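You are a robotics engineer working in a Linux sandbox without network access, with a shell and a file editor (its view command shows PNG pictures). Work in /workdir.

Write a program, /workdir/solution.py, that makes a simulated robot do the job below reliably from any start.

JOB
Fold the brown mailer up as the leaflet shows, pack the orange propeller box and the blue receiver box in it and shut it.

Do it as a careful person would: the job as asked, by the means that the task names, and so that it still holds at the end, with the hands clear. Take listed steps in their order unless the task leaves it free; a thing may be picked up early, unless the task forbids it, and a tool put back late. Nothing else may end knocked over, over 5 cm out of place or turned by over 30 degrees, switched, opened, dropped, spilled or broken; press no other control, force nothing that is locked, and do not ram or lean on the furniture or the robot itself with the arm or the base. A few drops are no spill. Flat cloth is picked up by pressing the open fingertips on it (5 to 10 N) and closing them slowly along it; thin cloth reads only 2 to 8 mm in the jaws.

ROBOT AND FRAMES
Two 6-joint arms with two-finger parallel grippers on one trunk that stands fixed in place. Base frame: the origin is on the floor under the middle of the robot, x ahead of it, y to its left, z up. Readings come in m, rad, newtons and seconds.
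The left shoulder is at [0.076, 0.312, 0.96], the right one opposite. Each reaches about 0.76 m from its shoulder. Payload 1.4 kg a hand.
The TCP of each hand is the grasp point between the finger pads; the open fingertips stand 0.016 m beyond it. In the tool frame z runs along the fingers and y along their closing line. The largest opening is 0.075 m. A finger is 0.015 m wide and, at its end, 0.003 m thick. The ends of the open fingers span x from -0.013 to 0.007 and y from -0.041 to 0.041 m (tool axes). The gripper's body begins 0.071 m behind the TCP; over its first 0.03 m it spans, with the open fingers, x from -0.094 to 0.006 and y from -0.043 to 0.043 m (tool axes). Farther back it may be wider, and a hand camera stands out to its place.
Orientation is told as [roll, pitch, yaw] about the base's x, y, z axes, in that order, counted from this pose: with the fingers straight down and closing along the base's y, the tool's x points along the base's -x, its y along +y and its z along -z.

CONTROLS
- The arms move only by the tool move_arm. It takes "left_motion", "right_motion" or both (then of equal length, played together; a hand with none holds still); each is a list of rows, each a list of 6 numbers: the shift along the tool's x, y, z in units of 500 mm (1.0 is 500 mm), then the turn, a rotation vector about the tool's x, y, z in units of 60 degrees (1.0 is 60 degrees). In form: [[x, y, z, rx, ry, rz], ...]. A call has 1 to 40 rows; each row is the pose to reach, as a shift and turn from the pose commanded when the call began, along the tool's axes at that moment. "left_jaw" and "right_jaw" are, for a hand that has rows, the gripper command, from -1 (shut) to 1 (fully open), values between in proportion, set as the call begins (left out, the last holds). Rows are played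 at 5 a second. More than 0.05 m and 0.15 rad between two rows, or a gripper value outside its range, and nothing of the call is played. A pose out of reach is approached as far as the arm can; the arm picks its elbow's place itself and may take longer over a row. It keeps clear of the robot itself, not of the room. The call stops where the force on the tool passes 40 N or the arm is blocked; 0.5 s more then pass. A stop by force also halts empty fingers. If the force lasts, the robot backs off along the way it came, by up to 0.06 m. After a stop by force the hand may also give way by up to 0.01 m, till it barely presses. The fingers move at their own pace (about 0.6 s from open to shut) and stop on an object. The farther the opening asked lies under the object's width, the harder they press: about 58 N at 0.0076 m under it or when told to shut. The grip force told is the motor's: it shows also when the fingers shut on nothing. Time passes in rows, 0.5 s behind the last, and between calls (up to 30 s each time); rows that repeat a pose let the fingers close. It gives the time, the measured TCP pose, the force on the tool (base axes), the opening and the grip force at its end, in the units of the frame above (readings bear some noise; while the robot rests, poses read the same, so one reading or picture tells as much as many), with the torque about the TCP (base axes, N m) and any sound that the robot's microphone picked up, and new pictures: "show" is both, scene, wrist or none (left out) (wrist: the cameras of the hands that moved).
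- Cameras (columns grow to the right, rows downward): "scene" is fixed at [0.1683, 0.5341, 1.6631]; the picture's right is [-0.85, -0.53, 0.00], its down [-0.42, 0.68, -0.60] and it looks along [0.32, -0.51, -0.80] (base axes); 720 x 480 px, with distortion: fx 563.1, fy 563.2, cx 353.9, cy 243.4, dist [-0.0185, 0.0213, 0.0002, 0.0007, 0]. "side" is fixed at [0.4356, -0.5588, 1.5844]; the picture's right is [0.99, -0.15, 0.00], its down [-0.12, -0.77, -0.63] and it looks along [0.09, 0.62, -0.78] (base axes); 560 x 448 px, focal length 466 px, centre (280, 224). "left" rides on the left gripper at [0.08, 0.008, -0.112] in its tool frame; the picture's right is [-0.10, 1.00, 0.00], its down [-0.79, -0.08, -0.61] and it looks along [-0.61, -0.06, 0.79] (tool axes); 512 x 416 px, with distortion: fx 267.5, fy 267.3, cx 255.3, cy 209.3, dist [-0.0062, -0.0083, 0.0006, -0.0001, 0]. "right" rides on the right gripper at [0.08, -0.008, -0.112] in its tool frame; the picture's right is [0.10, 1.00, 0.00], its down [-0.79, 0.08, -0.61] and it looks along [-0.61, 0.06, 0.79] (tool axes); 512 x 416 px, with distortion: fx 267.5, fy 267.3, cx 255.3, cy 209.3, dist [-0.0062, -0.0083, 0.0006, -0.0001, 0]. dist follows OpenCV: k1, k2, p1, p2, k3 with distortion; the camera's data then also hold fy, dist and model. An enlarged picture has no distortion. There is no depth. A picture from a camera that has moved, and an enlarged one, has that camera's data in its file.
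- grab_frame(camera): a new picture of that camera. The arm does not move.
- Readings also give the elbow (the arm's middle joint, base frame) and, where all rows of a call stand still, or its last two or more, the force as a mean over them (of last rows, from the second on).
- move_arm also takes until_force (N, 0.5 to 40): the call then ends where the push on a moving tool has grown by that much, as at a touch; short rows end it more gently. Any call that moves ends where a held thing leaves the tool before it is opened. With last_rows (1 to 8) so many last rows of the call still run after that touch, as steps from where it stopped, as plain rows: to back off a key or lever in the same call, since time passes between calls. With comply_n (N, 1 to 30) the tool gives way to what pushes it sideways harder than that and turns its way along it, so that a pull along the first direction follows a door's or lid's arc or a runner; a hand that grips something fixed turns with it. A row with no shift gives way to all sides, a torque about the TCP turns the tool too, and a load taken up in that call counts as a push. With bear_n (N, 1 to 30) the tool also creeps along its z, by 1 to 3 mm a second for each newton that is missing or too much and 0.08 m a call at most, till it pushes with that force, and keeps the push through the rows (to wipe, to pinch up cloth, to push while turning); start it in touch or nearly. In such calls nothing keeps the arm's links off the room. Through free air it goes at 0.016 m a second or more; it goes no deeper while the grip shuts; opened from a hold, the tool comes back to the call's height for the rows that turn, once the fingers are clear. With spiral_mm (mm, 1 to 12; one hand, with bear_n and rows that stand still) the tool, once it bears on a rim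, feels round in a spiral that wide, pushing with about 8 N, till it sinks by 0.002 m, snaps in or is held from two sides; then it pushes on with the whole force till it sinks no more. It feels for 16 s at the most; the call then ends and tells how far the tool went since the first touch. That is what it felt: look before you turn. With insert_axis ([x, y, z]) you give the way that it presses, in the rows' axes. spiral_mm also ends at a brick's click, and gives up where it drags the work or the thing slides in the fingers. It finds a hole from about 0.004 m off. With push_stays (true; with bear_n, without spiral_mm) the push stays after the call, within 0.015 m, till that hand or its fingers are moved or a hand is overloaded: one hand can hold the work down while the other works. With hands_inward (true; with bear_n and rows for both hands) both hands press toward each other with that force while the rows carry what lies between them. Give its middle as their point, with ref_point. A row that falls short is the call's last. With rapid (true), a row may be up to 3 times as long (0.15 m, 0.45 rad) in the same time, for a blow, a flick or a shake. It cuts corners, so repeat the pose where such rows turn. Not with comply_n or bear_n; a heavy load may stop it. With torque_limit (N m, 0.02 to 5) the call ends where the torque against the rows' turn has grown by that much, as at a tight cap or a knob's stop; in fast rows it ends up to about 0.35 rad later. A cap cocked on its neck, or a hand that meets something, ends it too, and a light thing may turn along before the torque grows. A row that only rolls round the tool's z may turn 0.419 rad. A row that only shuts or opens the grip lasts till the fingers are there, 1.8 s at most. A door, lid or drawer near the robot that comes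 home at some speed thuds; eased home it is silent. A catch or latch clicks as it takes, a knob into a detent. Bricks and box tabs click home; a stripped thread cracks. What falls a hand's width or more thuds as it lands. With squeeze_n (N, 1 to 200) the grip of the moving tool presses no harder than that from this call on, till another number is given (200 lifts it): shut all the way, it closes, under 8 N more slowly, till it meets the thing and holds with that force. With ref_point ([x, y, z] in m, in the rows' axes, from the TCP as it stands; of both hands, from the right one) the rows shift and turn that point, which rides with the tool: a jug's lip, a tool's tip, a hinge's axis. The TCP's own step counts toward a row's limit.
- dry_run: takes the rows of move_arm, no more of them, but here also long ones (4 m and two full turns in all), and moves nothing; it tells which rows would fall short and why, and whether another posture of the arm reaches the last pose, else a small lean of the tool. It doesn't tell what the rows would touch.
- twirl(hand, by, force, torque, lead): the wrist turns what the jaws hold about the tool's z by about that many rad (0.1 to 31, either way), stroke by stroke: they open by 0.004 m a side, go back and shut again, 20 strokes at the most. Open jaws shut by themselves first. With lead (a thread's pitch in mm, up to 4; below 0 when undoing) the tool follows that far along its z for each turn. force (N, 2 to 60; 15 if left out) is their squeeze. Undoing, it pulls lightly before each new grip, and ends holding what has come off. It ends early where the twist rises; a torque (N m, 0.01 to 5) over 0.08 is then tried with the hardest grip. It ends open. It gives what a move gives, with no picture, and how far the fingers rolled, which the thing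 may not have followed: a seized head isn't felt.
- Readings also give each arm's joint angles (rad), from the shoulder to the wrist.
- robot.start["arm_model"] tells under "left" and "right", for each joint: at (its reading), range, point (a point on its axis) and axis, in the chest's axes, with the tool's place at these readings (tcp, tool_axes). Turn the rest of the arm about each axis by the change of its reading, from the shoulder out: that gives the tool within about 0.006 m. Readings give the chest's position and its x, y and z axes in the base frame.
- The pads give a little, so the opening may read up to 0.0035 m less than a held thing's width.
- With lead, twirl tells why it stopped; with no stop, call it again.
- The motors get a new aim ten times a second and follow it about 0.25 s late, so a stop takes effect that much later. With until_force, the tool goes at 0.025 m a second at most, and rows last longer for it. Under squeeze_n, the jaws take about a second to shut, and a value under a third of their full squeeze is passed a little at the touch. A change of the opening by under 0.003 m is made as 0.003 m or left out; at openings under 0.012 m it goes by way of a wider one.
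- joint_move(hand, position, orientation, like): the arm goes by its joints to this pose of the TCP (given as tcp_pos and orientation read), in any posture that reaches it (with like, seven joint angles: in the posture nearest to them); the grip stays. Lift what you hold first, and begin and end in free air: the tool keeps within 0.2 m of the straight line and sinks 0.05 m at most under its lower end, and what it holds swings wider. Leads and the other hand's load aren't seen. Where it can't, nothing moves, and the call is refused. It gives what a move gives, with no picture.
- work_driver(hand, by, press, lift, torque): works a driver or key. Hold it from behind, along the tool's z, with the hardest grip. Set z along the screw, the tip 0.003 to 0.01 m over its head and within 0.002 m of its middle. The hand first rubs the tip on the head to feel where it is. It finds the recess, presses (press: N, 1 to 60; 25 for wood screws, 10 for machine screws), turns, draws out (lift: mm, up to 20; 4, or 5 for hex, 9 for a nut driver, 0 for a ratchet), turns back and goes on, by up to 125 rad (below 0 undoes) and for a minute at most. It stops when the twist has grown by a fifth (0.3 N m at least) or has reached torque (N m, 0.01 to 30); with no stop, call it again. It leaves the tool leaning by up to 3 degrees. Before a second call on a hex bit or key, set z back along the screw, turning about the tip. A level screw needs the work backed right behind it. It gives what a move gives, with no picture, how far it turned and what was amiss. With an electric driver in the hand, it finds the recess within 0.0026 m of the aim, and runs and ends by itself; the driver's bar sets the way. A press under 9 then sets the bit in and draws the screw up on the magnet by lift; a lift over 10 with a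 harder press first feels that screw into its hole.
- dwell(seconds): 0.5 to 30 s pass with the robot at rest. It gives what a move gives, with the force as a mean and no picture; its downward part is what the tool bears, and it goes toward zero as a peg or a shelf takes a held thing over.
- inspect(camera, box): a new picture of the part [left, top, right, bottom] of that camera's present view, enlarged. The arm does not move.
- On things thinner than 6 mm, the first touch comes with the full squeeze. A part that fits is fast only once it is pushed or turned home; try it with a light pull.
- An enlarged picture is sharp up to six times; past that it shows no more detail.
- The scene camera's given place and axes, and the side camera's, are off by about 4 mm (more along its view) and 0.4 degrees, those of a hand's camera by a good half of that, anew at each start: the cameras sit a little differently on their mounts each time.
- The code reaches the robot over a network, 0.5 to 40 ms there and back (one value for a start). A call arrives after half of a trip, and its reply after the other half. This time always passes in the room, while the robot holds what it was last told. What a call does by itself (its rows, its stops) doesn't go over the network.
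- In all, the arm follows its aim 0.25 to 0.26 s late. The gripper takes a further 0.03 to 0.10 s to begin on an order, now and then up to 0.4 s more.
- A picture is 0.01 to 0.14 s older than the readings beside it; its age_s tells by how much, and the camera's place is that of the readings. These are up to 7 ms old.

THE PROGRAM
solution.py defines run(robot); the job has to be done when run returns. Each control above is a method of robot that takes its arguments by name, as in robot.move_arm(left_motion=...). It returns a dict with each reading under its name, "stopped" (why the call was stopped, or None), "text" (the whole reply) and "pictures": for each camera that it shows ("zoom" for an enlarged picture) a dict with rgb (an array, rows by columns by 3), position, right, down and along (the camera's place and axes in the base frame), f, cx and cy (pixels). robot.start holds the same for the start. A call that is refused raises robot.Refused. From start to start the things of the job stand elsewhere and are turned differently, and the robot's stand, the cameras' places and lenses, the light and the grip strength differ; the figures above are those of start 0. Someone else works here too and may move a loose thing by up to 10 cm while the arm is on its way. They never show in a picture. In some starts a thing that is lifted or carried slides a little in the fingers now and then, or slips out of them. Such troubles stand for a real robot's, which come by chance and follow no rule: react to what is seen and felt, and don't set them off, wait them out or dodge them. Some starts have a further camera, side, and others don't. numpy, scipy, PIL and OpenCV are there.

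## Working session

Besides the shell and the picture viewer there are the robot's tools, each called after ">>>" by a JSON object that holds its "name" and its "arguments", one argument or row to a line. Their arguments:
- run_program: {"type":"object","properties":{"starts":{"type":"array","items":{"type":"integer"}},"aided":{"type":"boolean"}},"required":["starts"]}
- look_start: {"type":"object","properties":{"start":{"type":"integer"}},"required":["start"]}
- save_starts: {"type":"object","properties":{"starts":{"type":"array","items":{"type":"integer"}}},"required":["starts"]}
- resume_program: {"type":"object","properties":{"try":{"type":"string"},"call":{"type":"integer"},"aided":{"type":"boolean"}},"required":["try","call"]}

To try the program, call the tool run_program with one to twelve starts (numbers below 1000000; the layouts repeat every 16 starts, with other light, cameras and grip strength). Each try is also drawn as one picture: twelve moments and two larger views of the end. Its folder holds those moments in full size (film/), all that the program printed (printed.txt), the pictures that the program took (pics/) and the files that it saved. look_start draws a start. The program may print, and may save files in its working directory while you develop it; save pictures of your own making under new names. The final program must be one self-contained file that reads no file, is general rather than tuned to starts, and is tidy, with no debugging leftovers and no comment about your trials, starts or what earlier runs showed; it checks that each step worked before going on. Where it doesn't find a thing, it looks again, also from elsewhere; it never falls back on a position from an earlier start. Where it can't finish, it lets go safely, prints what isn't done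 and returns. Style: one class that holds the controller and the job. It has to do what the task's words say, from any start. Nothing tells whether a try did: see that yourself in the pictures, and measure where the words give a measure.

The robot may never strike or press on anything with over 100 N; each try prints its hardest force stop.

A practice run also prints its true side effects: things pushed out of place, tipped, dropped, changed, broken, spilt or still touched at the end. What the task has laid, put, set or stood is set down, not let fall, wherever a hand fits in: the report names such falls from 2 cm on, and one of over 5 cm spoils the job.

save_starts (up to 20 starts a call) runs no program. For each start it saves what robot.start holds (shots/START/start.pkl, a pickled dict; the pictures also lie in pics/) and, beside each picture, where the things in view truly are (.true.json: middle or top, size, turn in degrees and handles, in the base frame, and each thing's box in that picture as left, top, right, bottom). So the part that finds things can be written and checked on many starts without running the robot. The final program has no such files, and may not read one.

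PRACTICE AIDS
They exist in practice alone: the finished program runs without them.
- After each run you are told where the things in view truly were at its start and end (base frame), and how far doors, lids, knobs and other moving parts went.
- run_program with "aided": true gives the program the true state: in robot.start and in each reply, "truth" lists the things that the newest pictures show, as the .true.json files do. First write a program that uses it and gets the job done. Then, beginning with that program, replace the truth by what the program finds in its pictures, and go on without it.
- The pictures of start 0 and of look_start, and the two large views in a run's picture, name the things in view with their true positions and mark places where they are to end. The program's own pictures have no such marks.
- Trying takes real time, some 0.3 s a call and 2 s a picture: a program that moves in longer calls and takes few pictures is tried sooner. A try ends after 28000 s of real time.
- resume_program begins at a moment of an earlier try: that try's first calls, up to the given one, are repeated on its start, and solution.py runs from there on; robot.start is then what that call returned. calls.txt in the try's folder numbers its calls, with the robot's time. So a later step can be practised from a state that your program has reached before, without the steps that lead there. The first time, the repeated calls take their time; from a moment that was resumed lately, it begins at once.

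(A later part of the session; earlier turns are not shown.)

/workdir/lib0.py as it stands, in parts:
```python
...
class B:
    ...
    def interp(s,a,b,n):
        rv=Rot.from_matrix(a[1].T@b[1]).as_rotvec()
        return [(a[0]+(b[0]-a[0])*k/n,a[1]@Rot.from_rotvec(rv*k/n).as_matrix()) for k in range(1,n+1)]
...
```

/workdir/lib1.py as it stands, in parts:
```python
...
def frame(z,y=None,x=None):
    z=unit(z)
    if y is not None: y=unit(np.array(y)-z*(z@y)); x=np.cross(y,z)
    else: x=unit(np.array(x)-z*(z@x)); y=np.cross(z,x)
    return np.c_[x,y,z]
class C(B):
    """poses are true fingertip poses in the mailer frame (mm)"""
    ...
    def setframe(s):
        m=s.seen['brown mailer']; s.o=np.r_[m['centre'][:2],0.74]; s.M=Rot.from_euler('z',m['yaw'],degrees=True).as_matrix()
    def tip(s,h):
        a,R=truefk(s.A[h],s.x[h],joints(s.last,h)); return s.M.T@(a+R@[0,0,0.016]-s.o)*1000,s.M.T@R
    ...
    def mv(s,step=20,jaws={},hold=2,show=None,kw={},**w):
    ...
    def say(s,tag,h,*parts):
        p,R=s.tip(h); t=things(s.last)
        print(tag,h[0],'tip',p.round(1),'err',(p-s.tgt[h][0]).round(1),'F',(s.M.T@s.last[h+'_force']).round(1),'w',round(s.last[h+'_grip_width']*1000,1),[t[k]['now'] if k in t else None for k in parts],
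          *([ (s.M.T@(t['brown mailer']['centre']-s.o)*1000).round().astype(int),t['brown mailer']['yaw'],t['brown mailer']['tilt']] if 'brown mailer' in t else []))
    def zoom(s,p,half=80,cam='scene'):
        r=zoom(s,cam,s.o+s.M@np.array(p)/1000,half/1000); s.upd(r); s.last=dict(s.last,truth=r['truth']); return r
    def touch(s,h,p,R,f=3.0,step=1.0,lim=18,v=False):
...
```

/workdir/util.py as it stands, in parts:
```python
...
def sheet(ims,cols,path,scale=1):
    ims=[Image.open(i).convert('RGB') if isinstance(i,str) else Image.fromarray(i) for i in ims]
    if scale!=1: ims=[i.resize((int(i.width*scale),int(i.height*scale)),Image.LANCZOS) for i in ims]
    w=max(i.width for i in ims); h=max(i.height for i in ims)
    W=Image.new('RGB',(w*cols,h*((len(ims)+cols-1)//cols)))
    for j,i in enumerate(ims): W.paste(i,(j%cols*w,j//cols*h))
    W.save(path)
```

View /workdir/v/b.png

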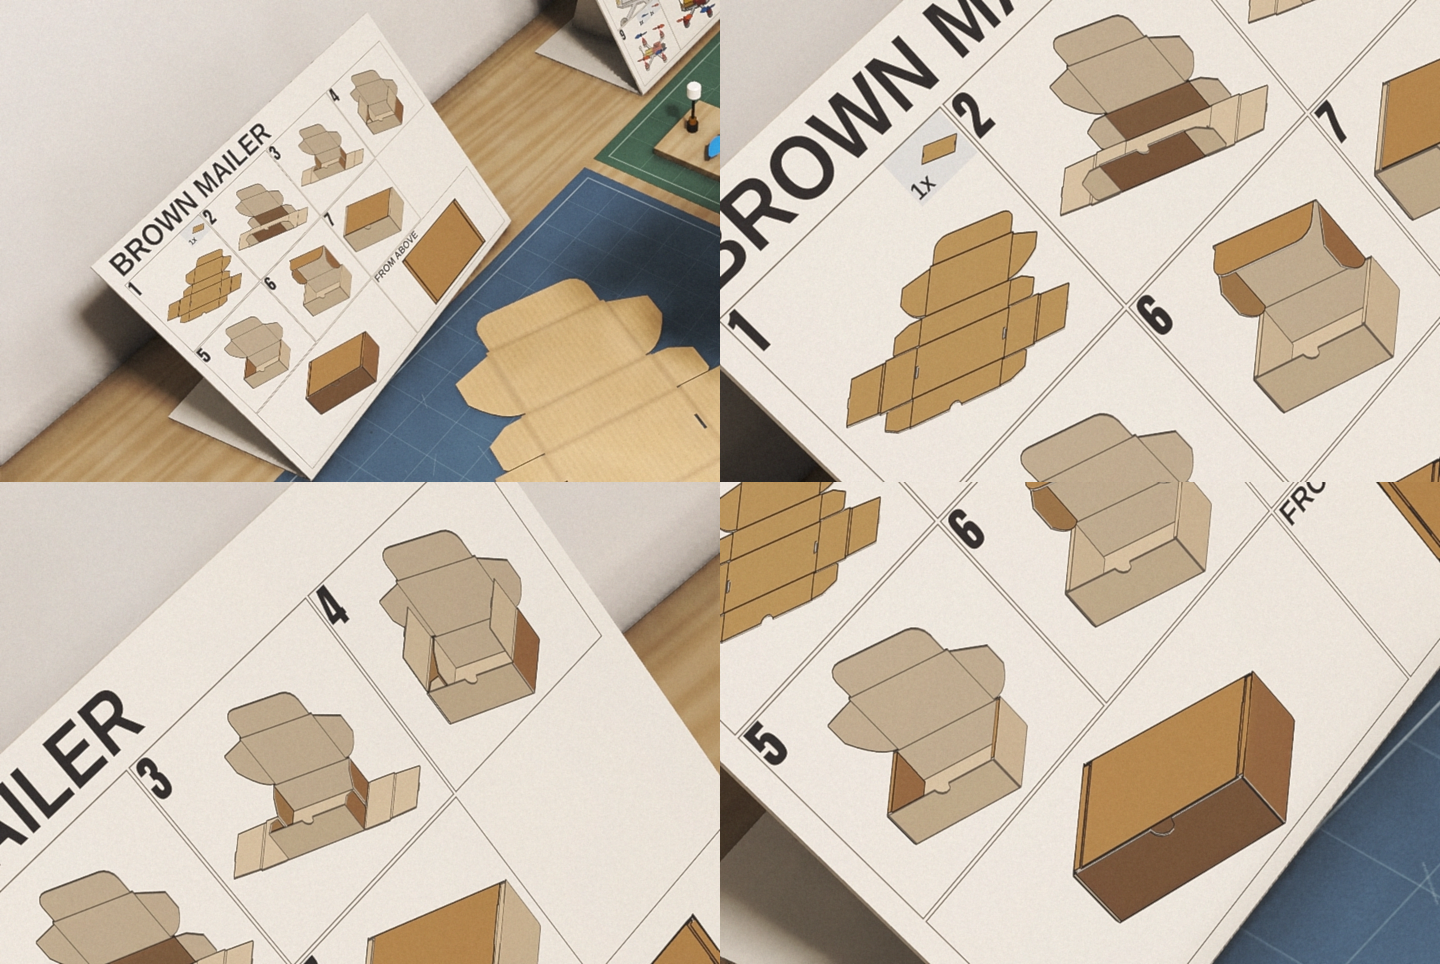

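View /workdir/v/a.png

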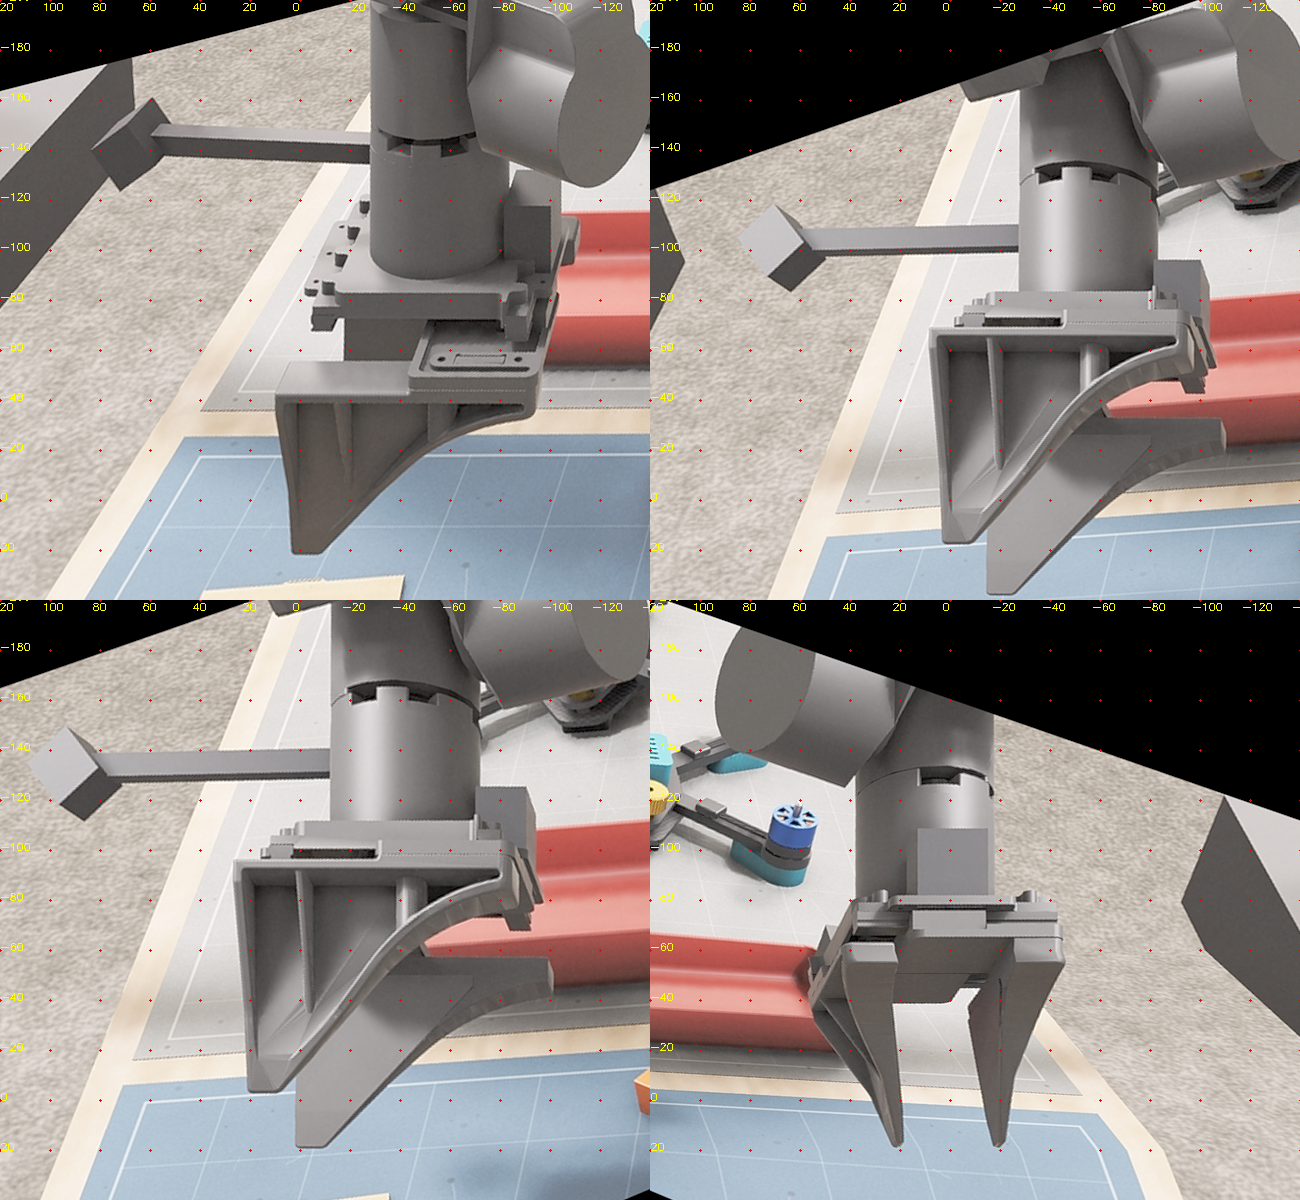

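```bash
cd /workdir; cat > e5.py <<'E'
def run(robot):
    b=C(robot,2)
    Rr=frame([-.55,0,-1],x=[0,-1,0]); P=('left outer wall','left wall top','left inner wall')
    w=30
    b.mv(right=[([55,0,120],Rr),([55,0,14],Rr)],jaws={'right':-1},step=35)
    pr=b.touch('right',[55,0,6],Rr,f=12); b.say('hold','right')
    def lower(p,tilt):
        t=np.radians(tilt); R=frame([np.sin(t),0,-np.cos(t)],x=[0,-1,0])
        n=np.array([np.cos(t),0,np.sin(t)])
        return np.array(p)+n*w/2,R
    def pose(th,r):
        t=np.radians(th); tilt=np.interp(th,[0,3,20,60,90,150],[20,20,35,30,20,10])
        return lower([-86-r*np.cos(t),0,1.5+r*np.sin(t)],tilt)
    p,R=lower([-207,0,5],20)
    b.mv(left=[(p+[0,0,60],R),(p+[0,0,3],R)],jaws={'left':w/37.5-1},step=35)
    p=b.touch('left',p,R,f=6); b.say('down','left'); p[2]=b.tip('left')[0][2]-1
    b.mv(left=(p+[13,0,0.5],R),step=2); b.say('push','left')
    cur=0
    for top in (2,6,10,20,30,45,60,75,90,110,130):
        rr=lambda a:np.interp(a,[0,30,70],[107,104,100])
        b.mv(left=[pose(a,rr(a)) for a in np.arange(cur+2,top+1,2)],step=4,hold=3); b.zoom([-100,0,40],130); b.say(f'{top} on','left',*P)
        if top==20 and b.seen[P[0]]['now']<5: return
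        if top<75: cur=top; continue
        cur=top-50
        b.mv(left=[pose(a,100) for a in np.arange(top-4,cur-1,-4)],step=8); b.zoom([-100,0,40],130); b.say(f'{top} off','left',*P)
        robot.dwell(seconds=15); b.zoom([-100,0,40],130); b.say(f'{top} 15s','left',*P)
E
cat lib0.py calc.py lib1.py e5.py > solution.py
```

```text
(no output)
```

>>> {"name": "run_program", "arguments": {
  "starts": [2],
  "aided": true
}}

```text
start 2: the program ran to its end; ended at 35 s after 29 calls; force stops 0; side effects: spares mailer is still touched; picture: runs/018_start2/film.png
truly, at the start (base frame, m): brown mailer middle [0.392, -0.06, 0.741], turned -84.0 degrees; orange propeller box middle [0.579, 0.179, 0.748], turned 143.0 degrees; brown mailer inside top [0.396, -0.06, 0.742], turned -84.0 degrees; blue receiver box middle [0.53, -0.328, 0.748], turned -76.0 degrees; arm middle [0.406, 0.555, 0.763], turned -140.0 degrees; gold thumb nut middle [0.459, 0.546, 0.768], turned -90.0 degrees; top deck middle [0.459, 0.6, 0.766], turned -90.0 degrees; carbon bottom plate middle [0.459, 0.6, 0.754], turned -90.0 degrees; scrap tray middle [0.469, 0.345, 0.755], turned -90.0 degrees; arm middle [0.512, 0.555, 0.763], turned -40.0 degrees; arm middle [0.406, 0.645, 0.763], turned 140.0 degrees; gold thumb nut middle [0.459, 0.654, 0.768], turned -90.0 degrees; quadcopter motor middle [0.334, -0.57, 0.754], turned 30.0 degrees; quadcopter motor middle [0.334, -0.635, 0.754], turned -50.0 degrees; yellow flight battery middle [0.409, -0.565, 0.75], turned -78.0 degrees; arm middle [0.512, 0.645, 0.763], turned 40.0 degrees
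truly, at the end (base frame, m): brown mailer middle [0.392, -0.059, 0.741], turned -84.0 degrees; orange propeller box middle [0.579, 0.179, 0.748], turned 143.0 degrees; brown mailer inside top [0.396, -0.059, 0.742], turned -84.0 degrees; blue receiver box middle [0.53, -0.328, 0.748], turned -76.0 degrees; brown mailer left inner wall middle [0.373, 0.115, 0.741], turned to -0.1 degrees (shut 90.0, open 0.0); brown mailer right outer wall middle [0.404, -0.173, 0.741], turned to 0.0 degrees (shut 90.0, open 0.0); brown mailer left wall top middle [0.376, 0.085, 0.741], turned to -0.0 degrees (shut 90.0, open 0.0); brown mailer left outer wall middle [0.38, 0.055, 0.741], turned to 0.0 degrees (shut 90.0, open 0.0); brown mailer right back ear middle [0.48, -0.156, 0.741], turned to 0.0 degrees (shut 90.0, open 0.0); brown mailer right wall top middle [0.407, -0.204, 0.741], turned to -0.0 degrees (shut 90.0, open 0.0); brown mailer back wall middle [0.471, -0.051, 0.741], turned to 0.0 degrees (shut 90.0, open 0.0); brown mailer right front ear middle [0.325, -0.173, 0.741], turned to 0.0 degrees (shut 90.0, open 0.0); brown mailer front wall middle [0.313, -0.068, 0.741], turned to 0.0 degrees (shut 90.0, open 0.0); brown mailer left back ear middle [0.458, 0.054, 0.741], turned to 0.0 degrees (shut 90.0, open 0.0); brown mailer right inner wall middle [0.41, -0.234, 0.741], turned to -0.0 degrees (shut 90.0, open 0.0); brown mailer left front ear middle [0.303, 0.037, 0.741], turned to -0.0 degrees (shut 90.0, open 0.0)
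truly, parts that move: brown mailer right outer wall turns from 90 (shut) to 0 (open) degrees: -0 at the start, -0 to -0 on the way, 0 at the end; brown mailer right back ear turns from 90 (shut) to 0 (open) degrees: 0 at the start, 0 to 0 on the way, 0 at the end; brown mailer right wall top turns from 90 (shut) to 0 (open) degrees: -0 at the start, -0 to -0 on the way, -0 at the end; brown mailer back wall turns from 90 (shut) to 0 (open) degrees: -0 at the start, -0 to -0 on the way, 0 at the end; brown mailer right front ear turns from 90 (shut) to 0 (open) degrees: -0 at the start, -0 to -0 on the way, 0 at the end; brown mailer front wall turns from 90 (shut) to 0 (open) degrees: 0 at the start, 0 to 0 on the way, 0 at the end; brown mailer right inner wall turns from 90 (shut) to 0 (open) degrees: -0 at the start, -0 to -0 on the way, -0 at the end; brown mailer right lid wing turns from 90 (shut) to 0 (open) degrees: 0 at the start, 0 to 0 on the way, 0 at the end
hold r tip [52.8 -1.2  2.9] err [-2.2 -1.2  7.9] F [ 4.5  0.3 13.7] w 0.0 [] [0 0 1] -84.0 0
down l tip [-191.7   -1.3    8.7] err [ 1.2 -1.3  3.6] F [-1.5 -2.3  6.4] w 30.0 [] [0 0 1] -84.0 0
push l tip [-189.7   -1.3    8.6] err [-9.8 -1.3  0.4] F [-5.6  0.7  4.8] w 30.4 [] [0 0 1] -84.0 0
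2 on l tip [-180.1    0.2   11. ] err [-1.5  0.2  0.6] F [-0.1  0.4  0.1] w 30.0 [0.0, -0.0, -0.1] [0 0 1] -84.0 0
6 on l tip [-178.9   -1.    18.5] err [-0.9 -1.   0.1] F [ 0.1  1.8 -0.5] w 30.0 [0.0, -0.0, -0.1] [0 0 1] -84.0 0
10 on l tip [-177.4   -0.3   26.2] err [-0.5 -0.3 -0.3] F [ 0.3  0.9 -0.5] w 30.0 [0.0, -0.0, -0.1] [-1  0  1] -84.0 0
20 on l tip [-173.1   -1.2   45.1] err [-0.7 -1.2 -0.9] F [ 1.1  1.4 -0.1] w 30.0 [0.0, -0.0, -0.1] [-1  0  1] -84.0 0
```

```bash
cd /workdir; cat > e6.py <<'E'
def run(robot):
    b=C(robot,2); h='right'; P=('front wall','right front ear'); X=25
    def pose(Yi,z,rho,w):
        t=np.radians(rho); R=frame([0,-np.sin(t),-np.cos(t)],x=[1,0,0])
        return np.array([X,Yi,z])+R[:,1]*w/2,R
    w=72
    p,R=pose(-42,5,0,w)
    b.mv(right=[(p+[0,0,90],R),(p+[0,0,8],R)],jaws={h:w/37.5-1},step=35)
    p=b.touch(h,p,R,f=14); b.say('down',h,*P); z=p[2]
    for top in (15,30,45,55):
        b.mv(right=(p,R),jaws={h:-1},hold=10,kw=dict(squeeze_n=6)); b.zoom([20,-70,20]); b.say('shut',h,*P); print(b.last[h+'_finger_force'])
        w=b.last[h+'_grip_width']*1000; Yi=b.tip(h)[0][1]+w/2
        for a0 in range(0,top,15):
            b.mv(right=[pose(Yi,z+1,a,w) for a in np.arange(a0+1.5,min(top,a0+15)+.1,1.5)],step=6,hold=2); b.zoom([20,-70,20]); b.say(f'{min(top,a0+15)} on',h,*P)
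        b.mv(right=[pose(Yi,z+1,a,w) for a in np.arange(top-3,top-15.1,-3)],step=8,hold=2); b.zoom([20,-70,20]); b.say(f'{top-15} back',h,*P)
        b.mv(right=pose(Yi,z+5,top-15,72),jaws={h:72/37.5-1},hold=3,step=5); b.zoom([20,-70,20]); b.say(f'open',h,*P)
        b.mv(right=(p,R),hold=3,step=10); b.zoom([20,-70,20]); b.say(f'{top} off',h,*P)
        robot.dwell(seconds=10); b.zoom([20,-70,20]); b.say(f'10s',h,*P)
E
cat lib0.py calc.py lib1.py e6.py > solution.py
```

```text
(no output)
```

>>> {"name": "run_program", "arguments": {
  "starts": [2],
  "aided": true
}}

```text
start 2: the program crashed; ended at 80 s after 39 calls; force stops 0; side effects: spares mailer front is still touched; picture: runs/019_start2/film.png
truly, at the start (base frame, m): brown mailer middle [0.392, -0.06, 0.741], turned -84.0 degrees; orange propeller box middle [0.579, 0.179, 0.748], turned 143.0 degrees; brown mailer inside top [0.396, -0.06, 0.742], turned -84.0 degrees; blue receiver box middle [0.53, -0.328, 0.748], turned -76.0 degrees; arm middle [0.406, 0.555, 0.763], turned -140.0 degrees; gold thumb nut middle [0.459, 0.546, 0.768], turned -90.0 degrees; top deck middle [0.459, 0.6, 0.766], turned -90.0 degrees; carbon bottom plate middle [0.459, 0.6, 0.754], turned -90.0 degrees; scrap tray middle [0.469, 0.345, 0.755], turned -90.0 degrees; arm middle [0.512, 0.555, 0.763], turned -40.0 degrees; arm middle [0.406, 0.645, 0.763], turned 140.0 degrees; gold thumb nut middle [0.459, 0.654, 0.768], turned -90.0 degrees; quadcopter motor middle [0.334, -0.57, 0.754], turned 30.0 degrees; quadcopter motor middle [0.334, -0.635, 0.754], turned -50.0 degrees; yellow flight battery middle [0.409, -0.565, 0.75], turned -78.0 degrees; arm middle [0.512, 0.645, 0.763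], turned 40.0 degrees
truly, at the end (base frame, m): brown mailer middle [0.373, -0.068, 0.741], turned -83.0 degrees; orange propeller box middle [0.579, 0.179, 0.748], turned 143.0 degrees; brown mailer inside top [0.377, -0.068, 0.742], turned -83.0 degrees; blue receiver box middle [0.53, -0.328, 0.748], turned -76.0 degrees; brown mailer front wall middle [0.294, -0.078, 0.741], turned to 0.0 degrees (shut 90.0, open 0.0); brown mailer right front ear middle [0.308, -0.182, 0.741], turned to 0.2 degrees (shut 90.0, open 0.0); brown mailer right outer wall middle [0.386, -0.182, 0.741], turned to 0.0 degrees (shut 90.0, open 0.0); brown mailer left front ear middle [0.283, 0.027, 0.741], turned to 0.2 degrees (shut 90.0, open 0.0); brown mailer back wall middle [0.452, -0.059, 0.741], turned to -0.0 degrees (shut 90.0, open 0.0); brown mailer right wall top middle [0.389, -0.213, 0.741], turned to -0.0 degrees (shut 90.0, open 0.0); brown mailer left outer wall middle [0.359, 0.045, 0.741], turned to 0.0 degrees (shut 90.0, open 0.0); brown mailer right back ear middle [0.462, -0.164, 0.741], turned to 0.0 degrees (shut 90.0, open 0.0); brown mailer right inner wall middle [0.393, -0.243, 0.741], turned to -0.0 degrees (shut 90.0, open 0.0); brown mailer left wall top middle [0.356, 0.076, 0.741], turned to 0.0 degrees (shut 90.0, open 0.0); brown mailer left back ear middle [0.438, 0.045, 0.741], turned to 0.0 degrees (shut 90.0, open 0.0); brown mailer left inner wall middle [0.352, 0.106, 0.741], turned to 0.0 degrees (shut 90.0, open 0.0)
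truly, parts that move: brown mailer front wall turns from 90 (shut) to 0 (open) degrees: 0 at the start, 0 to 0.3 on the way, 0 at the end; brown mailer right front ear turns from 90 (shut) to 0 (open) degrees: -0 at the start, -0 to 0.2 on the way, 0.2 at the end; brown mailer right outer wall turns from 90 (shut) to 0 (open) degrees: -0 at the start, -0 to 0.1 on the way, 0 at the end; brown mailer left front ear turns from 90 (shut) to 0 (open) degrees: -0 at the start, -0 to 0.2 on the way, 0.2 at the end; brown mailer right wall top turns from 90 (shut) to 0 (open) degrees: -0 at the start, -0 to -0 on the way, -0 at the end; brown mailer left outer wall turns from 90 (shut) to 0 (open) degrees: -0 at the start, -0 to 0.1 on the way, 0 at the end; brown mailer back wall turns from 90 (shut) to 0 (open) degrees: -0 at the start, -0.1 to -0 on the way, -0 at the end; brown mailer right inner wall turns from 90 (shut) to 0 (open) degrees: -0 at the start, -0 to -0 on the way, -0 at the end
9   6.1] err [-0.9  2.6  5.1] F [-2.4  0.4  9.9] w 14.1 [0.0, 0.1] [ 1 -8  1] -84.0 0
open r tip [ 23.3 -67.4   8.3] err [-1.7 11.4  3.3] F [-0.8  4.1  5.8] w 71.8 [0.0, 0.1] [  1 -26   1] -83.0 0
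15 off r tip [ 23.7 -66.9   6.7] err [-1.3 11.1  6.7] F [-0.2  1.8 15.3] w 71.8 [0.0, 0.1] [  1 -26   1] -83.0 0
10s r tip [ 23.7 -66.9   6.7] err [-1.3 11.1  6.7] F [-0.2  1.8 15.3] w 71.8 [0.0, 0.1] [  1 -26   1] -83.0 0
shut r tip [ 25.1 -77.1   5.2] err [0.1 0.9 5.2] F [-1.3 -1.2 12.5] w 0.0 [0.1, 0.2] [  1 -24   1] -84.0 0
29.9
15 on r tip [ 25.4 -77.    5.3] err [0.4 0.1 4.3] F [-0.8 -0.8  7.7] w 0.0 [0.0, 0.2] [  1 -24   1] -84.0 0
30 on r tip [ 25.1 -75.9   4.6] err [0.1 1.2 3.6] F [-0.8  0.9  6.4] w 0.0 [0.0, 0.2] [  1 -24   1] -84.0 0
15 back r tip [ 26.5 -80.6   5.2] err [ 1.5 -3.5  4.2] F [-1.   1.3  6.8] w 0.0 [0.0, 0.2] [  4 -29   1] -84.0 0
open r tip [  26.7 -116.    16.1] err [ 1.7 -4.1  1.8] F [-0.7  0.5  3.2] w 71.4 [0.1, 0.2] [  4 -29   1] -84.0 0
30 off r tip [  31.1 -103.4    9. ] err [  6.1 -25.4   9. ] F [-4.2 -7.  21.2] w 70.7 [0.1, 0.2] [  7 -17   1] -84.0 0
10s r tip [  31.1 -103.4    9. ] err [  6.1 -25.4   9. ] F [-4.2 -7.  21.2] w 70.7 [0.1, 0.2] [  7 -16   1] -84.0 0
shut r tip [ 29.6 -78.5   5.4] err [ 4.6 -0.5  5.4] F [ 0.6 -1.7 10.5] w 0.0 [0.0, 0.2] [  6 -20   1] -83.0 0
25.7
15 on r tip [ 28.8 -78.6   5.6] err [ 3.8 -0.2  4.6] F [ 0.2 -0.1  6. ] w 0.0 [0.0, 0.2] [  6 -20   1] -83.0 0
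30 on r tip [ 28.5 -77.6   5. ] err [3.5 0.9 4. ] F [0.2 0.3 5.5] w 0.0 [0.0, 0.2] [  6 -20   1] -83.0 0
Traceback (most recent call last):
  File "solution.py", line 163, in run
    b.mv(right=[pose(Yi,z+1,a,w) for a in np.arange(a0+1.5,min(top,a0+15)+.1,1.5)],step=6,hold=2); b.zoom([20,-70,20]); b.say(f'{min(top,a0+15)} on',h,*P)
    ~~~~^^^^^^^^^^^^^^^^^^^^^^^^^^^^^^^^^^^^^^^^^^^^^^^^^^^^^^^^^^^^^^^^^^^^^^^^^^^^^^^^^^^^^^^^^
  File "solution.py", line 129, in mv
    P=[s.tocmd(h,*x) for x in P]; paths[h]=P+[P[-1]]*hold
       ~~~~~~~^^^^^^
  File "solution.py", line 118, in tocmd
    if e>2e-3: raise Exception(('IK short',h,round(e,3),np.degrees(q).round()))
               ^^^^^^^^^^^^^^^^^^^^^^^^^^^^^^^^^^^^^^^^^^^^^^^^^^^^^^^^^^^^^^^^
Exception: ('IK short', 'right', np.float64(0.006), array([ 36.,  73.,  56.,  90.,  68., -68.]))
```

```bash
cd /workdir; head -8 runs/019_start2/printed.txt; python3 -c "
from util import *
sheet(sorted(glob.glob('runs/019_start2/pics/*zoom.png'))[:2],2,'v/b.png')"
```

```text
down r tip [ 25.3 -77.7   4.8] err [0.3 0.3 4.8] F [-3.2 -2.  15. ] w 71.8 [0.0, 0.0] [0 0 1] -84.0 0
shut r tip [ 24.7 -74.6   4.9] err [-0.3  3.4  4.9] F [-1.  -3.2 12. ] w 63.5 [0.3, 0.0] [ 0 -1  1] -84.0 0
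5.7
15 on r tip [ 24.4 -70.1  11.6] err [-0.6  3.4  2.3] F [ 0.7 -1.   6.8] w 46.0 [0.1, 0.0] [ 0 -5  1] -84.0 0
0 back r tip [ 24.1 -71.9   6.1] err [-0.9  2.6  5.1] F [-2.4  0.4  9.9] w 14.1 [0.0, 0.1] [ 1 -8  1] -84.0 0
open r tip [ 23.3 -67.4   8.3] err [-1.7 11.4  3.3] F [-0.8  4.1  5.8] w 71.8 [0.0, 0.1] [  1 -26   1] -83.0 0
15 off r tip [ 23.7 -66.9   6.7] err [-1.3 11.1  6.7] F [-0.2  1.8 15.3] w 71.8 [0.0, 0.1] [  1 -26   1] -83.0 0
10s r tip [ 23.7 -66.9   6.7] err [-1.3 11.1  6.7] F [-0.2  1.8 15.3] w 71.8 [0.0, 0.1] [  1 -26   1] -83.0 0
```

View /workdir/v/b.png

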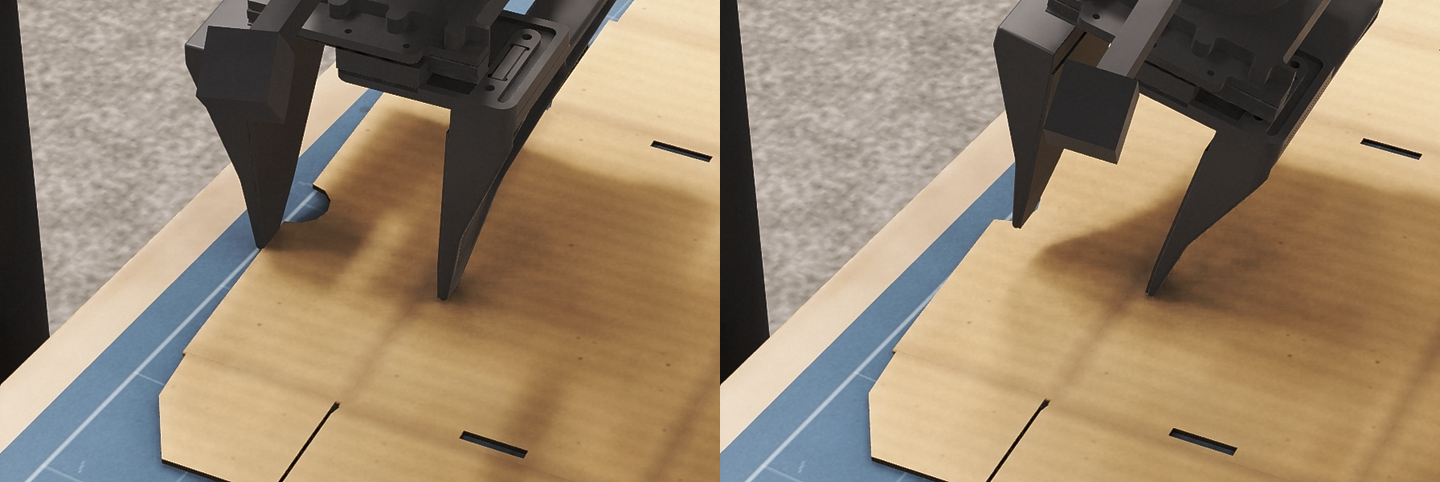

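```bash
cd /workdir; cat > e7.py <<'E'
def run(robot):
    b=C(robot,2); h='right'; P=('front wall',); X=25
    def pose(Yi,z,rho,w):
        t=np.radians(rho); R=frame([0,-np.sin(t),-np.cos(t)],x=[1,0,0])
        return np.array([X,Yi,z])+R[:,1]*w/2,R
    for sq in (5,12,25):
        w=73
        b.zoom([20,-70,20]); b.setframe(); b.tgt[h]=b.tip(h)
        p,R=pose(-39,3,-1.2,w)
        b.mv(right=[(p+[0,0,30],R),(p+[0,0,8],R)],jaws={h:w/37.5-1},step=25,kw=dict(squeeze_n=200))
        p=b.touch(h,p,R,f=20); b.say('down',h,*P); z=p[2]+0.8
        b.mv(right=(p,R),jaws={h:-1},hold=8,kw=dict(squeeze_n=sq)); b.zoom([20,-70,20]); b.say('shut',h,*P); print(b.last[h+'_finger_force'])
        w=b.last[h+'_grip_width']*1000; Yi=b.tip(h)[0][1]+w/2
        for a in (0,1,2,3,4,6,8,10,13,16,20,25,30,35):
            b.mv(right=pose(Yi,z,a,w),step=1,hold=0); b.zoom([25,-100,5],30); b.say(f'{a} on',h,*P)
            if b.last[h+'_grip_width']*1000<w-6: break
        p,R=b.tip(h)
        b.mv(right=(p+[0,0,4],R),jaws={h:1},hold=4,step=2); b.mv(right=(p+[0,0,30],R)); b.zoom([20,-70,20]); b.say(f'off',h,*P)
        if b.seen['front wall']['now']>2: return
E
cat lib0.py calc.py lib1.py e7.py > solution.py
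```

```text
(no output)
```

>>> {"name": "run_program", "arguments": {
  "starts": [2],
  "aided": true
}}

```text
start 2: the program ran to its end; ended at 78 s after 70 calls; force stops 0; side effects: none; picture: runs/020_start2/film.png
truly, at the start (base frame, m): brown mailer middle [0.392, -0.06, 0.741], turned -84.0 degrees; orange propeller box middle [0.579, 0.179, 0.748], turned 143.0 degrees; brown mailer inside top [0.396, -0.06, 0.742], turned -84.0 degrees; blue receiver box middle [0.53, -0.328, 0.748], turned -76.0 degrees; arm middle [0.406, 0.555, 0.763], turned -140.0 degrees; gold thumb nut middle [0.459, 0.546, 0.768], turned -90.0 degrees; top deck middle [0.459, 0.6, 0.766], turned -90.0 degrees; carbon bottom plate middle [0.459, 0.6, 0.754], turned -90.0 degrees; scrap tray middle [0.469, 0.345, 0.755], turned -90.0 degrees; arm middle [0.512, 0.555, 0.763], turned -40.0 degrees; arm middle [0.406, 0.645, 0.763], turned 140.0 degrees; gold thumb nut middle [0.459, 0.654, 0.768], turned -90.0 degrees; quadcopter motor middle [0.334, -0.57, 0.754], turned 30.0 degrees; quadcopter motor middle [0.334, -0.635, 0.754], turned -50.0 degrees; yellow flight battery middle [0.409, -0.565, 0.75], turned -78.0 degrees; arm middle [0.512, 0.645, 0.763], turned 40.0 degrees
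truly, at the end (base frame, m): brown mailer middle [0.394, -0.063, 0.741], turned -84.0 degrees; orange propeller box middle [0.579, 0.179, 0.748], turned 143.0 degrees; brown mailer inside top [0.398, -0.062, 0.742], turned -84.0 degrees; blue receiver box middle [0.53, -0.328, 0.748], turned -76.0 degrees; brown mailer front wall middle [0.316, -0.071, 0.741], turned to 0.0 degrees (shut 90.0, open 0.0); brown mailer right front ear middle [0.328, -0.176, 0.741], turned to 0.2 degrees (shut 90.0, open 0.0); brown mailer left front ear middle [0.306, 0.035, 0.741], turned to 0.0 degrees (shut 90.0, open 0.0); brown mailer right outer wall middle [0.406, -0.177, 0.741], turned to 0.3 degrees (shut 90.0, open 0.0); brown mailer right wall top middle [0.409, -0.207, 0.741], turned to 0.0 degrees (shut 90.0, open 0.0); brown mailer left outer wall middle [0.383, 0.051, 0.741], turned to 0.1 degrees (shut 90.0, open 0.0); brown mailer back wall middle [0.474, -0.055, 0.741], turned to -0.1 degrees (shut 90.0, open 0.0); brown mailer right inner wall middle [0.412, -0.237, 0.741], turned to -0.0 degrees (shut 90.0, open 0.0); brown mailer right back ear middle [0.482, -0.16, 0.741], turned to 0.0 degrees (shut 90.0, open 0.0); brown mailer left wall top middle [0.38, 0.082, 0.741], turned to -0.1 degrees (shut 90.0, open 0.0); arm middle [0.406, 0.555, 0.763], turned -140.0 degrees; brown mailer left back ear middle [0.461, 0.05, 0.741], turned to 0.1 degrees (shut 90.0, open 0.0)
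truly, parts that move: brown mailer front wall turns from 90 (shut) to 0 (open) degrees: 0 at the start, 0 to 11.9 on the way, 0 at the end; brown mailer right front ear turns from 90 (shut) to 0 (open) degrees: -0 at the start, -0 to 0.2 on the way, 0.2 at the end; brown mailer right outer wall turns from 90 (shut) to 0 (open) degrees: -0 at the start, -0 to 0.3 on the way, 0.3 at the end; brown mailer left front ear turns from 90 (shut) to 0 (open) degrees: -0 at the start, -0 to -0 on the way, 0 at the end; brown mailer right wall top turns from 90 (shut) to 0 (open) degrees: -0 at the start, -0 to -0 on the way, 0 at the end; brown mailer left outer wall turns from 90 (shut) to 0 (open) degrees: -0 at the start, -0 to 0.2 on the way, 0.1 at the end; brown mailer back wall turns from 90 (shut) to 0 (open) degrees: -0 at the start, -0.1 to -0 on the way, -0.1 at the end; brown mailer right inner wall turns from 90 (shut) to 0 (open) degrees: -0 at the start, -0 to -0 on the way, -0 at the end
down r tip [ 27.2 -76.9   3.6] err [ 2.2 -1.4  7.4] F [-1.5 -3.4 22.2] w 74.9 [0.0] [0 0 1] -84.0 0
shut r tip [ 27.6 -77.5   3.9] err [ 2.6 -2.   7.6] F [-1.2 -2.4 22.8] w 72.6 [0.3] [ 0 -1  1] -84.0 0
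2.9
0 on r tip [ 26.9 -75.    3.9] err [1.9 2.5 6.8] F [-0.9 -3.8 17.2] w 65.7 [0.3] [ 0 -2  1] -84.0 0
off r tip [ 25.5 -75.5  33.2] err [-1.4 -0.5 -0.7] F [-0.8  1.4  0. ] w 74.9 [0.3] [ 0 -2  1] -84.0 0
down r tip [ 25.8 -75.6   4.2] err [ 0.8 -0.1  6.9] F [-0.6 -1.3 20.3] w 74.5 [0.3] [0 0 1] -84.0 0
shut r tip [ 26.5 -76.2   3.9] err [ 1.5 -0.7  6.6] F [-2.4 -1.9 18.9] w 64.2 [0.2] [ 1 -3  1] -84.0 0
8.0
0 on r tip [ 26.6 -76.1   4.3] err [1.6 0.1 6.2] F [-2.3 -4.6 17.7] w 64.2 [0.8] [ 1 -3  1] -84.0 0
1 on r tip [ 26.5 -76.    4.8] err [1.5 0.1 6.2] F [-1.6 -4.7 16.2] w 64.2 [1.8] [ 1 -3  1] -84.0 0
2 on r tip [ 25.9 -76.1   5.4] err [0.9 0.  6.3] F [-0.5 -2.6 15.6] w 64.2 [3.4] [ 1 -3  1] -84.0 0
3 on r tip [ 26.3 -75.8   6.2] err [1.3 0.3 6.5] F [-3.4 -1.4 15.4] w 63.8 [4.3] [ 1 -3  1] -84.0 0
4 on r tip [ 26.8 -76.2   6.3] err [ 1.8 -0.1  6. ] F [-1.6 -2.8 15.8] w 63.5 [5.8] [ 1 -3  1] -84.0 0
6 on r tip [ 26.7 -75.4   7.9] err [1.7 0.6 6.5] F [-1.8 -3.6 15.7] w 63.5 [8.0] [ 1 -3  1] -84.0 0
8 on r tip [ 26.3 -76.1   8.8] err [ 1.3 -0.2  6.3] F [-1.5 -2.1 12.9] w 62.7 [9.8] [ 1 -3  1] -84.0 0
10 on r tip [ 26.2 -77.3  10.1] err [ 1.2 -1.6  6.5] F [-1.3 -0.9 10.6] w 56.6 [11.8] [ 1 -2  1] -84.0 0
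off r tip [ 24.5 -78.7  38.1] err [-1.7 -1.3 -2. ] F [-1.   0.3 -0.7] w 74.5 [0.1] [1 0 1] -84.0 0
down r tip [ 26.5 -75.7   4. ] err [ 1.5 -0.2  8.8] F [-2.1  0.1 22. ] w 74.5 [0.1] [0 0 1] -84.0 0
shut r tip [ 27.9 -80.4   4. ] err [ 2.9 -4.9  8.8] F [-3.4 -4.3 21.6] w 55.5 [1.1] [ 1 -3  1] -84.0 0
25.2
0 on r tip [ 27.4 -80.4   4.2] err [2.4 0.  8.2] F [-2.1 -4.3 22.3] w 55.5 [1.2] [ 1 -3  1] -84.0 0
1 on r tip [ 28.1 -80.1   4.5] err [3.1 0.3 7.9] F [-3.2 -4.4 21.4] w 55.5 [2.1] [ 1 -3  1] -84.0 0
2 on r tip [ 28.3 -82.6   5.3] err [ 3.3 -2.2  8.3] F [-2.4 -3.7 20.3] w 49.8 [3.6] [ 1 -2  1] -84.0 0
3 on r tip [ 28.2 -82.4   6. ] err [ 3.2 -2.   8.5] F [-1.9 -3.1 20.1] w 49.8 [4.8] [ 1 -2  1] -84.0 0
4 on r tip [ 28.4 -81.9   6.4] err [ 3.4 -1.6  8.4] F [-1.4 -3.5 19.8] w 49.4 [5.6] [ 1 -2  1] -84.0 0
off r tip [ 27.  -84.7  35.4] err [-1.4 -2.7 -1. ] F [-0.3  0.5  0.4] w 74.5 [0.0] [2 4 1] -84.0 0
```

```bash
cd /workdir; python3 -c "
from util import *
f=sorted(glob.glob('runs/020_start2/pics/*zoom.png')); print([x[-12:-9] for x in f])
sheet([f[i] for i in (6,9,11,12,13,2)],3,'v/b.png',.6)"
```

```text
['001', '014', '016', '020', '021', '032', '034', '036', '038', '040', '043', '045', '047', '049', '053', '054', '067', '069', '071', '073', '076', '078', '082']
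```

View /workdir/v/b.png

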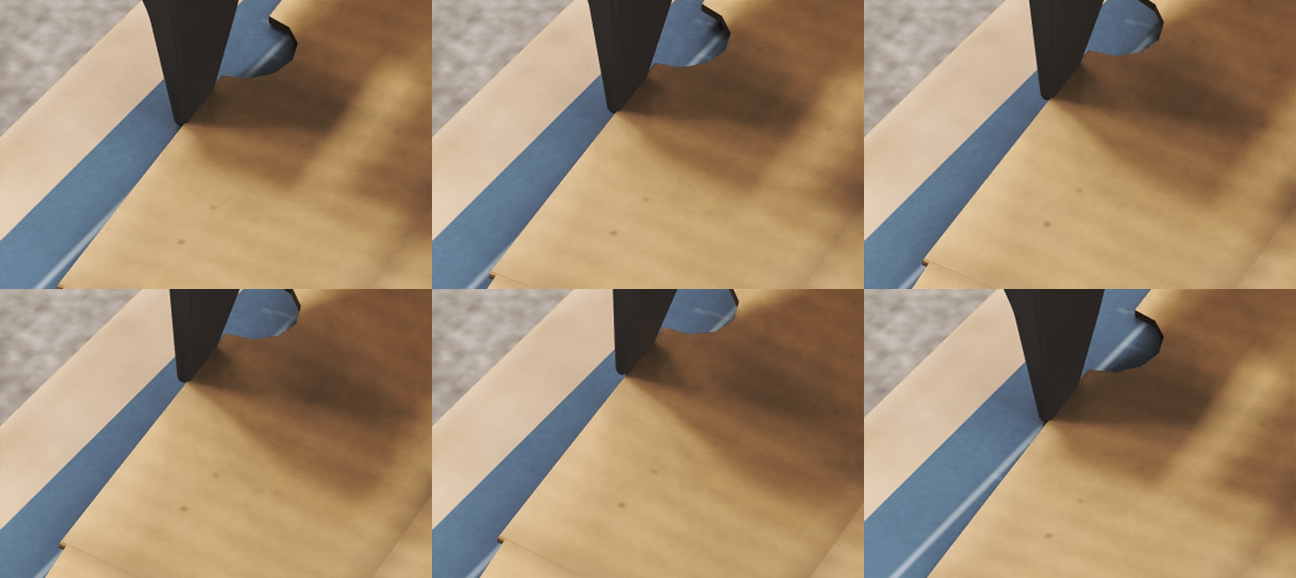

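```bash
cd /workdir; cat > e8.py <<'E'
def run(robot):
    b=C(robot,2); h='right'; P=('front wall',); X=25; lean=np.radians(15)
    def pose(Yi,z,rho,w):
        t=np.radians(rho); R=frame([0,-np.sin(t),-np.cos(t)],x=[1,0,0])@Rot.from_rotvec([0,-lean,0]).as_matrix()
        return np.array([X,Yi,z])+R[:,1]*w/2,R
    print(pose(0,0,0,0)[1])
    for sq,top in ((10,25),(10,35),(10,45)):
        w=72
        b.zoom([20,-70,20]); b.setframe(); b.tgt[h]=b.tip(h)
        p,R=pose(-41,3,-1.2,w)
        b.mv(right=[(p+[0,0,30],R),(p+[0,0,8],R)],jaws={h:w/37.5-1},step=25,kw=dict(squeeze_n=200))
        p=b.touch(h,p,R,f=22); b.say('down',h,*P); z=p[2]+0.8
        b.mv(right=(p,R),jaws={h:-1},hold=8,kw=dict(squeeze_n=sq)); b.zoom([20,-70,20]); b.say('shut',h,*P); print(b.last[h+'_finger_force'])
        w=b.last[h+'_grip_width']*1000; Yi=b.tip(h)[0][1]+w/2
        for a in np.arange(2.5,top+1,2.5):
            b.mv(right=pose(Yi,z,a,w),step=1,hold=1)
            z-=np.clip((24-b.last[h+'_force'][2])/6,-1,1.5)
            if a%5==0: b.zoom([25,-90,15],50); b.say(f'{a} on',h,*P)
            if b.last[h+'_grip_width']*1000<w-15: break
        p,R=b.tip(h)
        b.mv(right=(p+[0,0,2],R),jaws={h:1},hold=4,step=2); b.mv(right=(p+[0,0,40],R)); b.zoom([20,-70,20]); b.say(f'off',h,*P)
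        robot.dwell(seconds=10); b.zoom([20,-70,20]); b.say(f'10s',h,*P)
E
cat lib0.py calc.py lib1.py e8.py > solution.py
```

```text
(no output)
```

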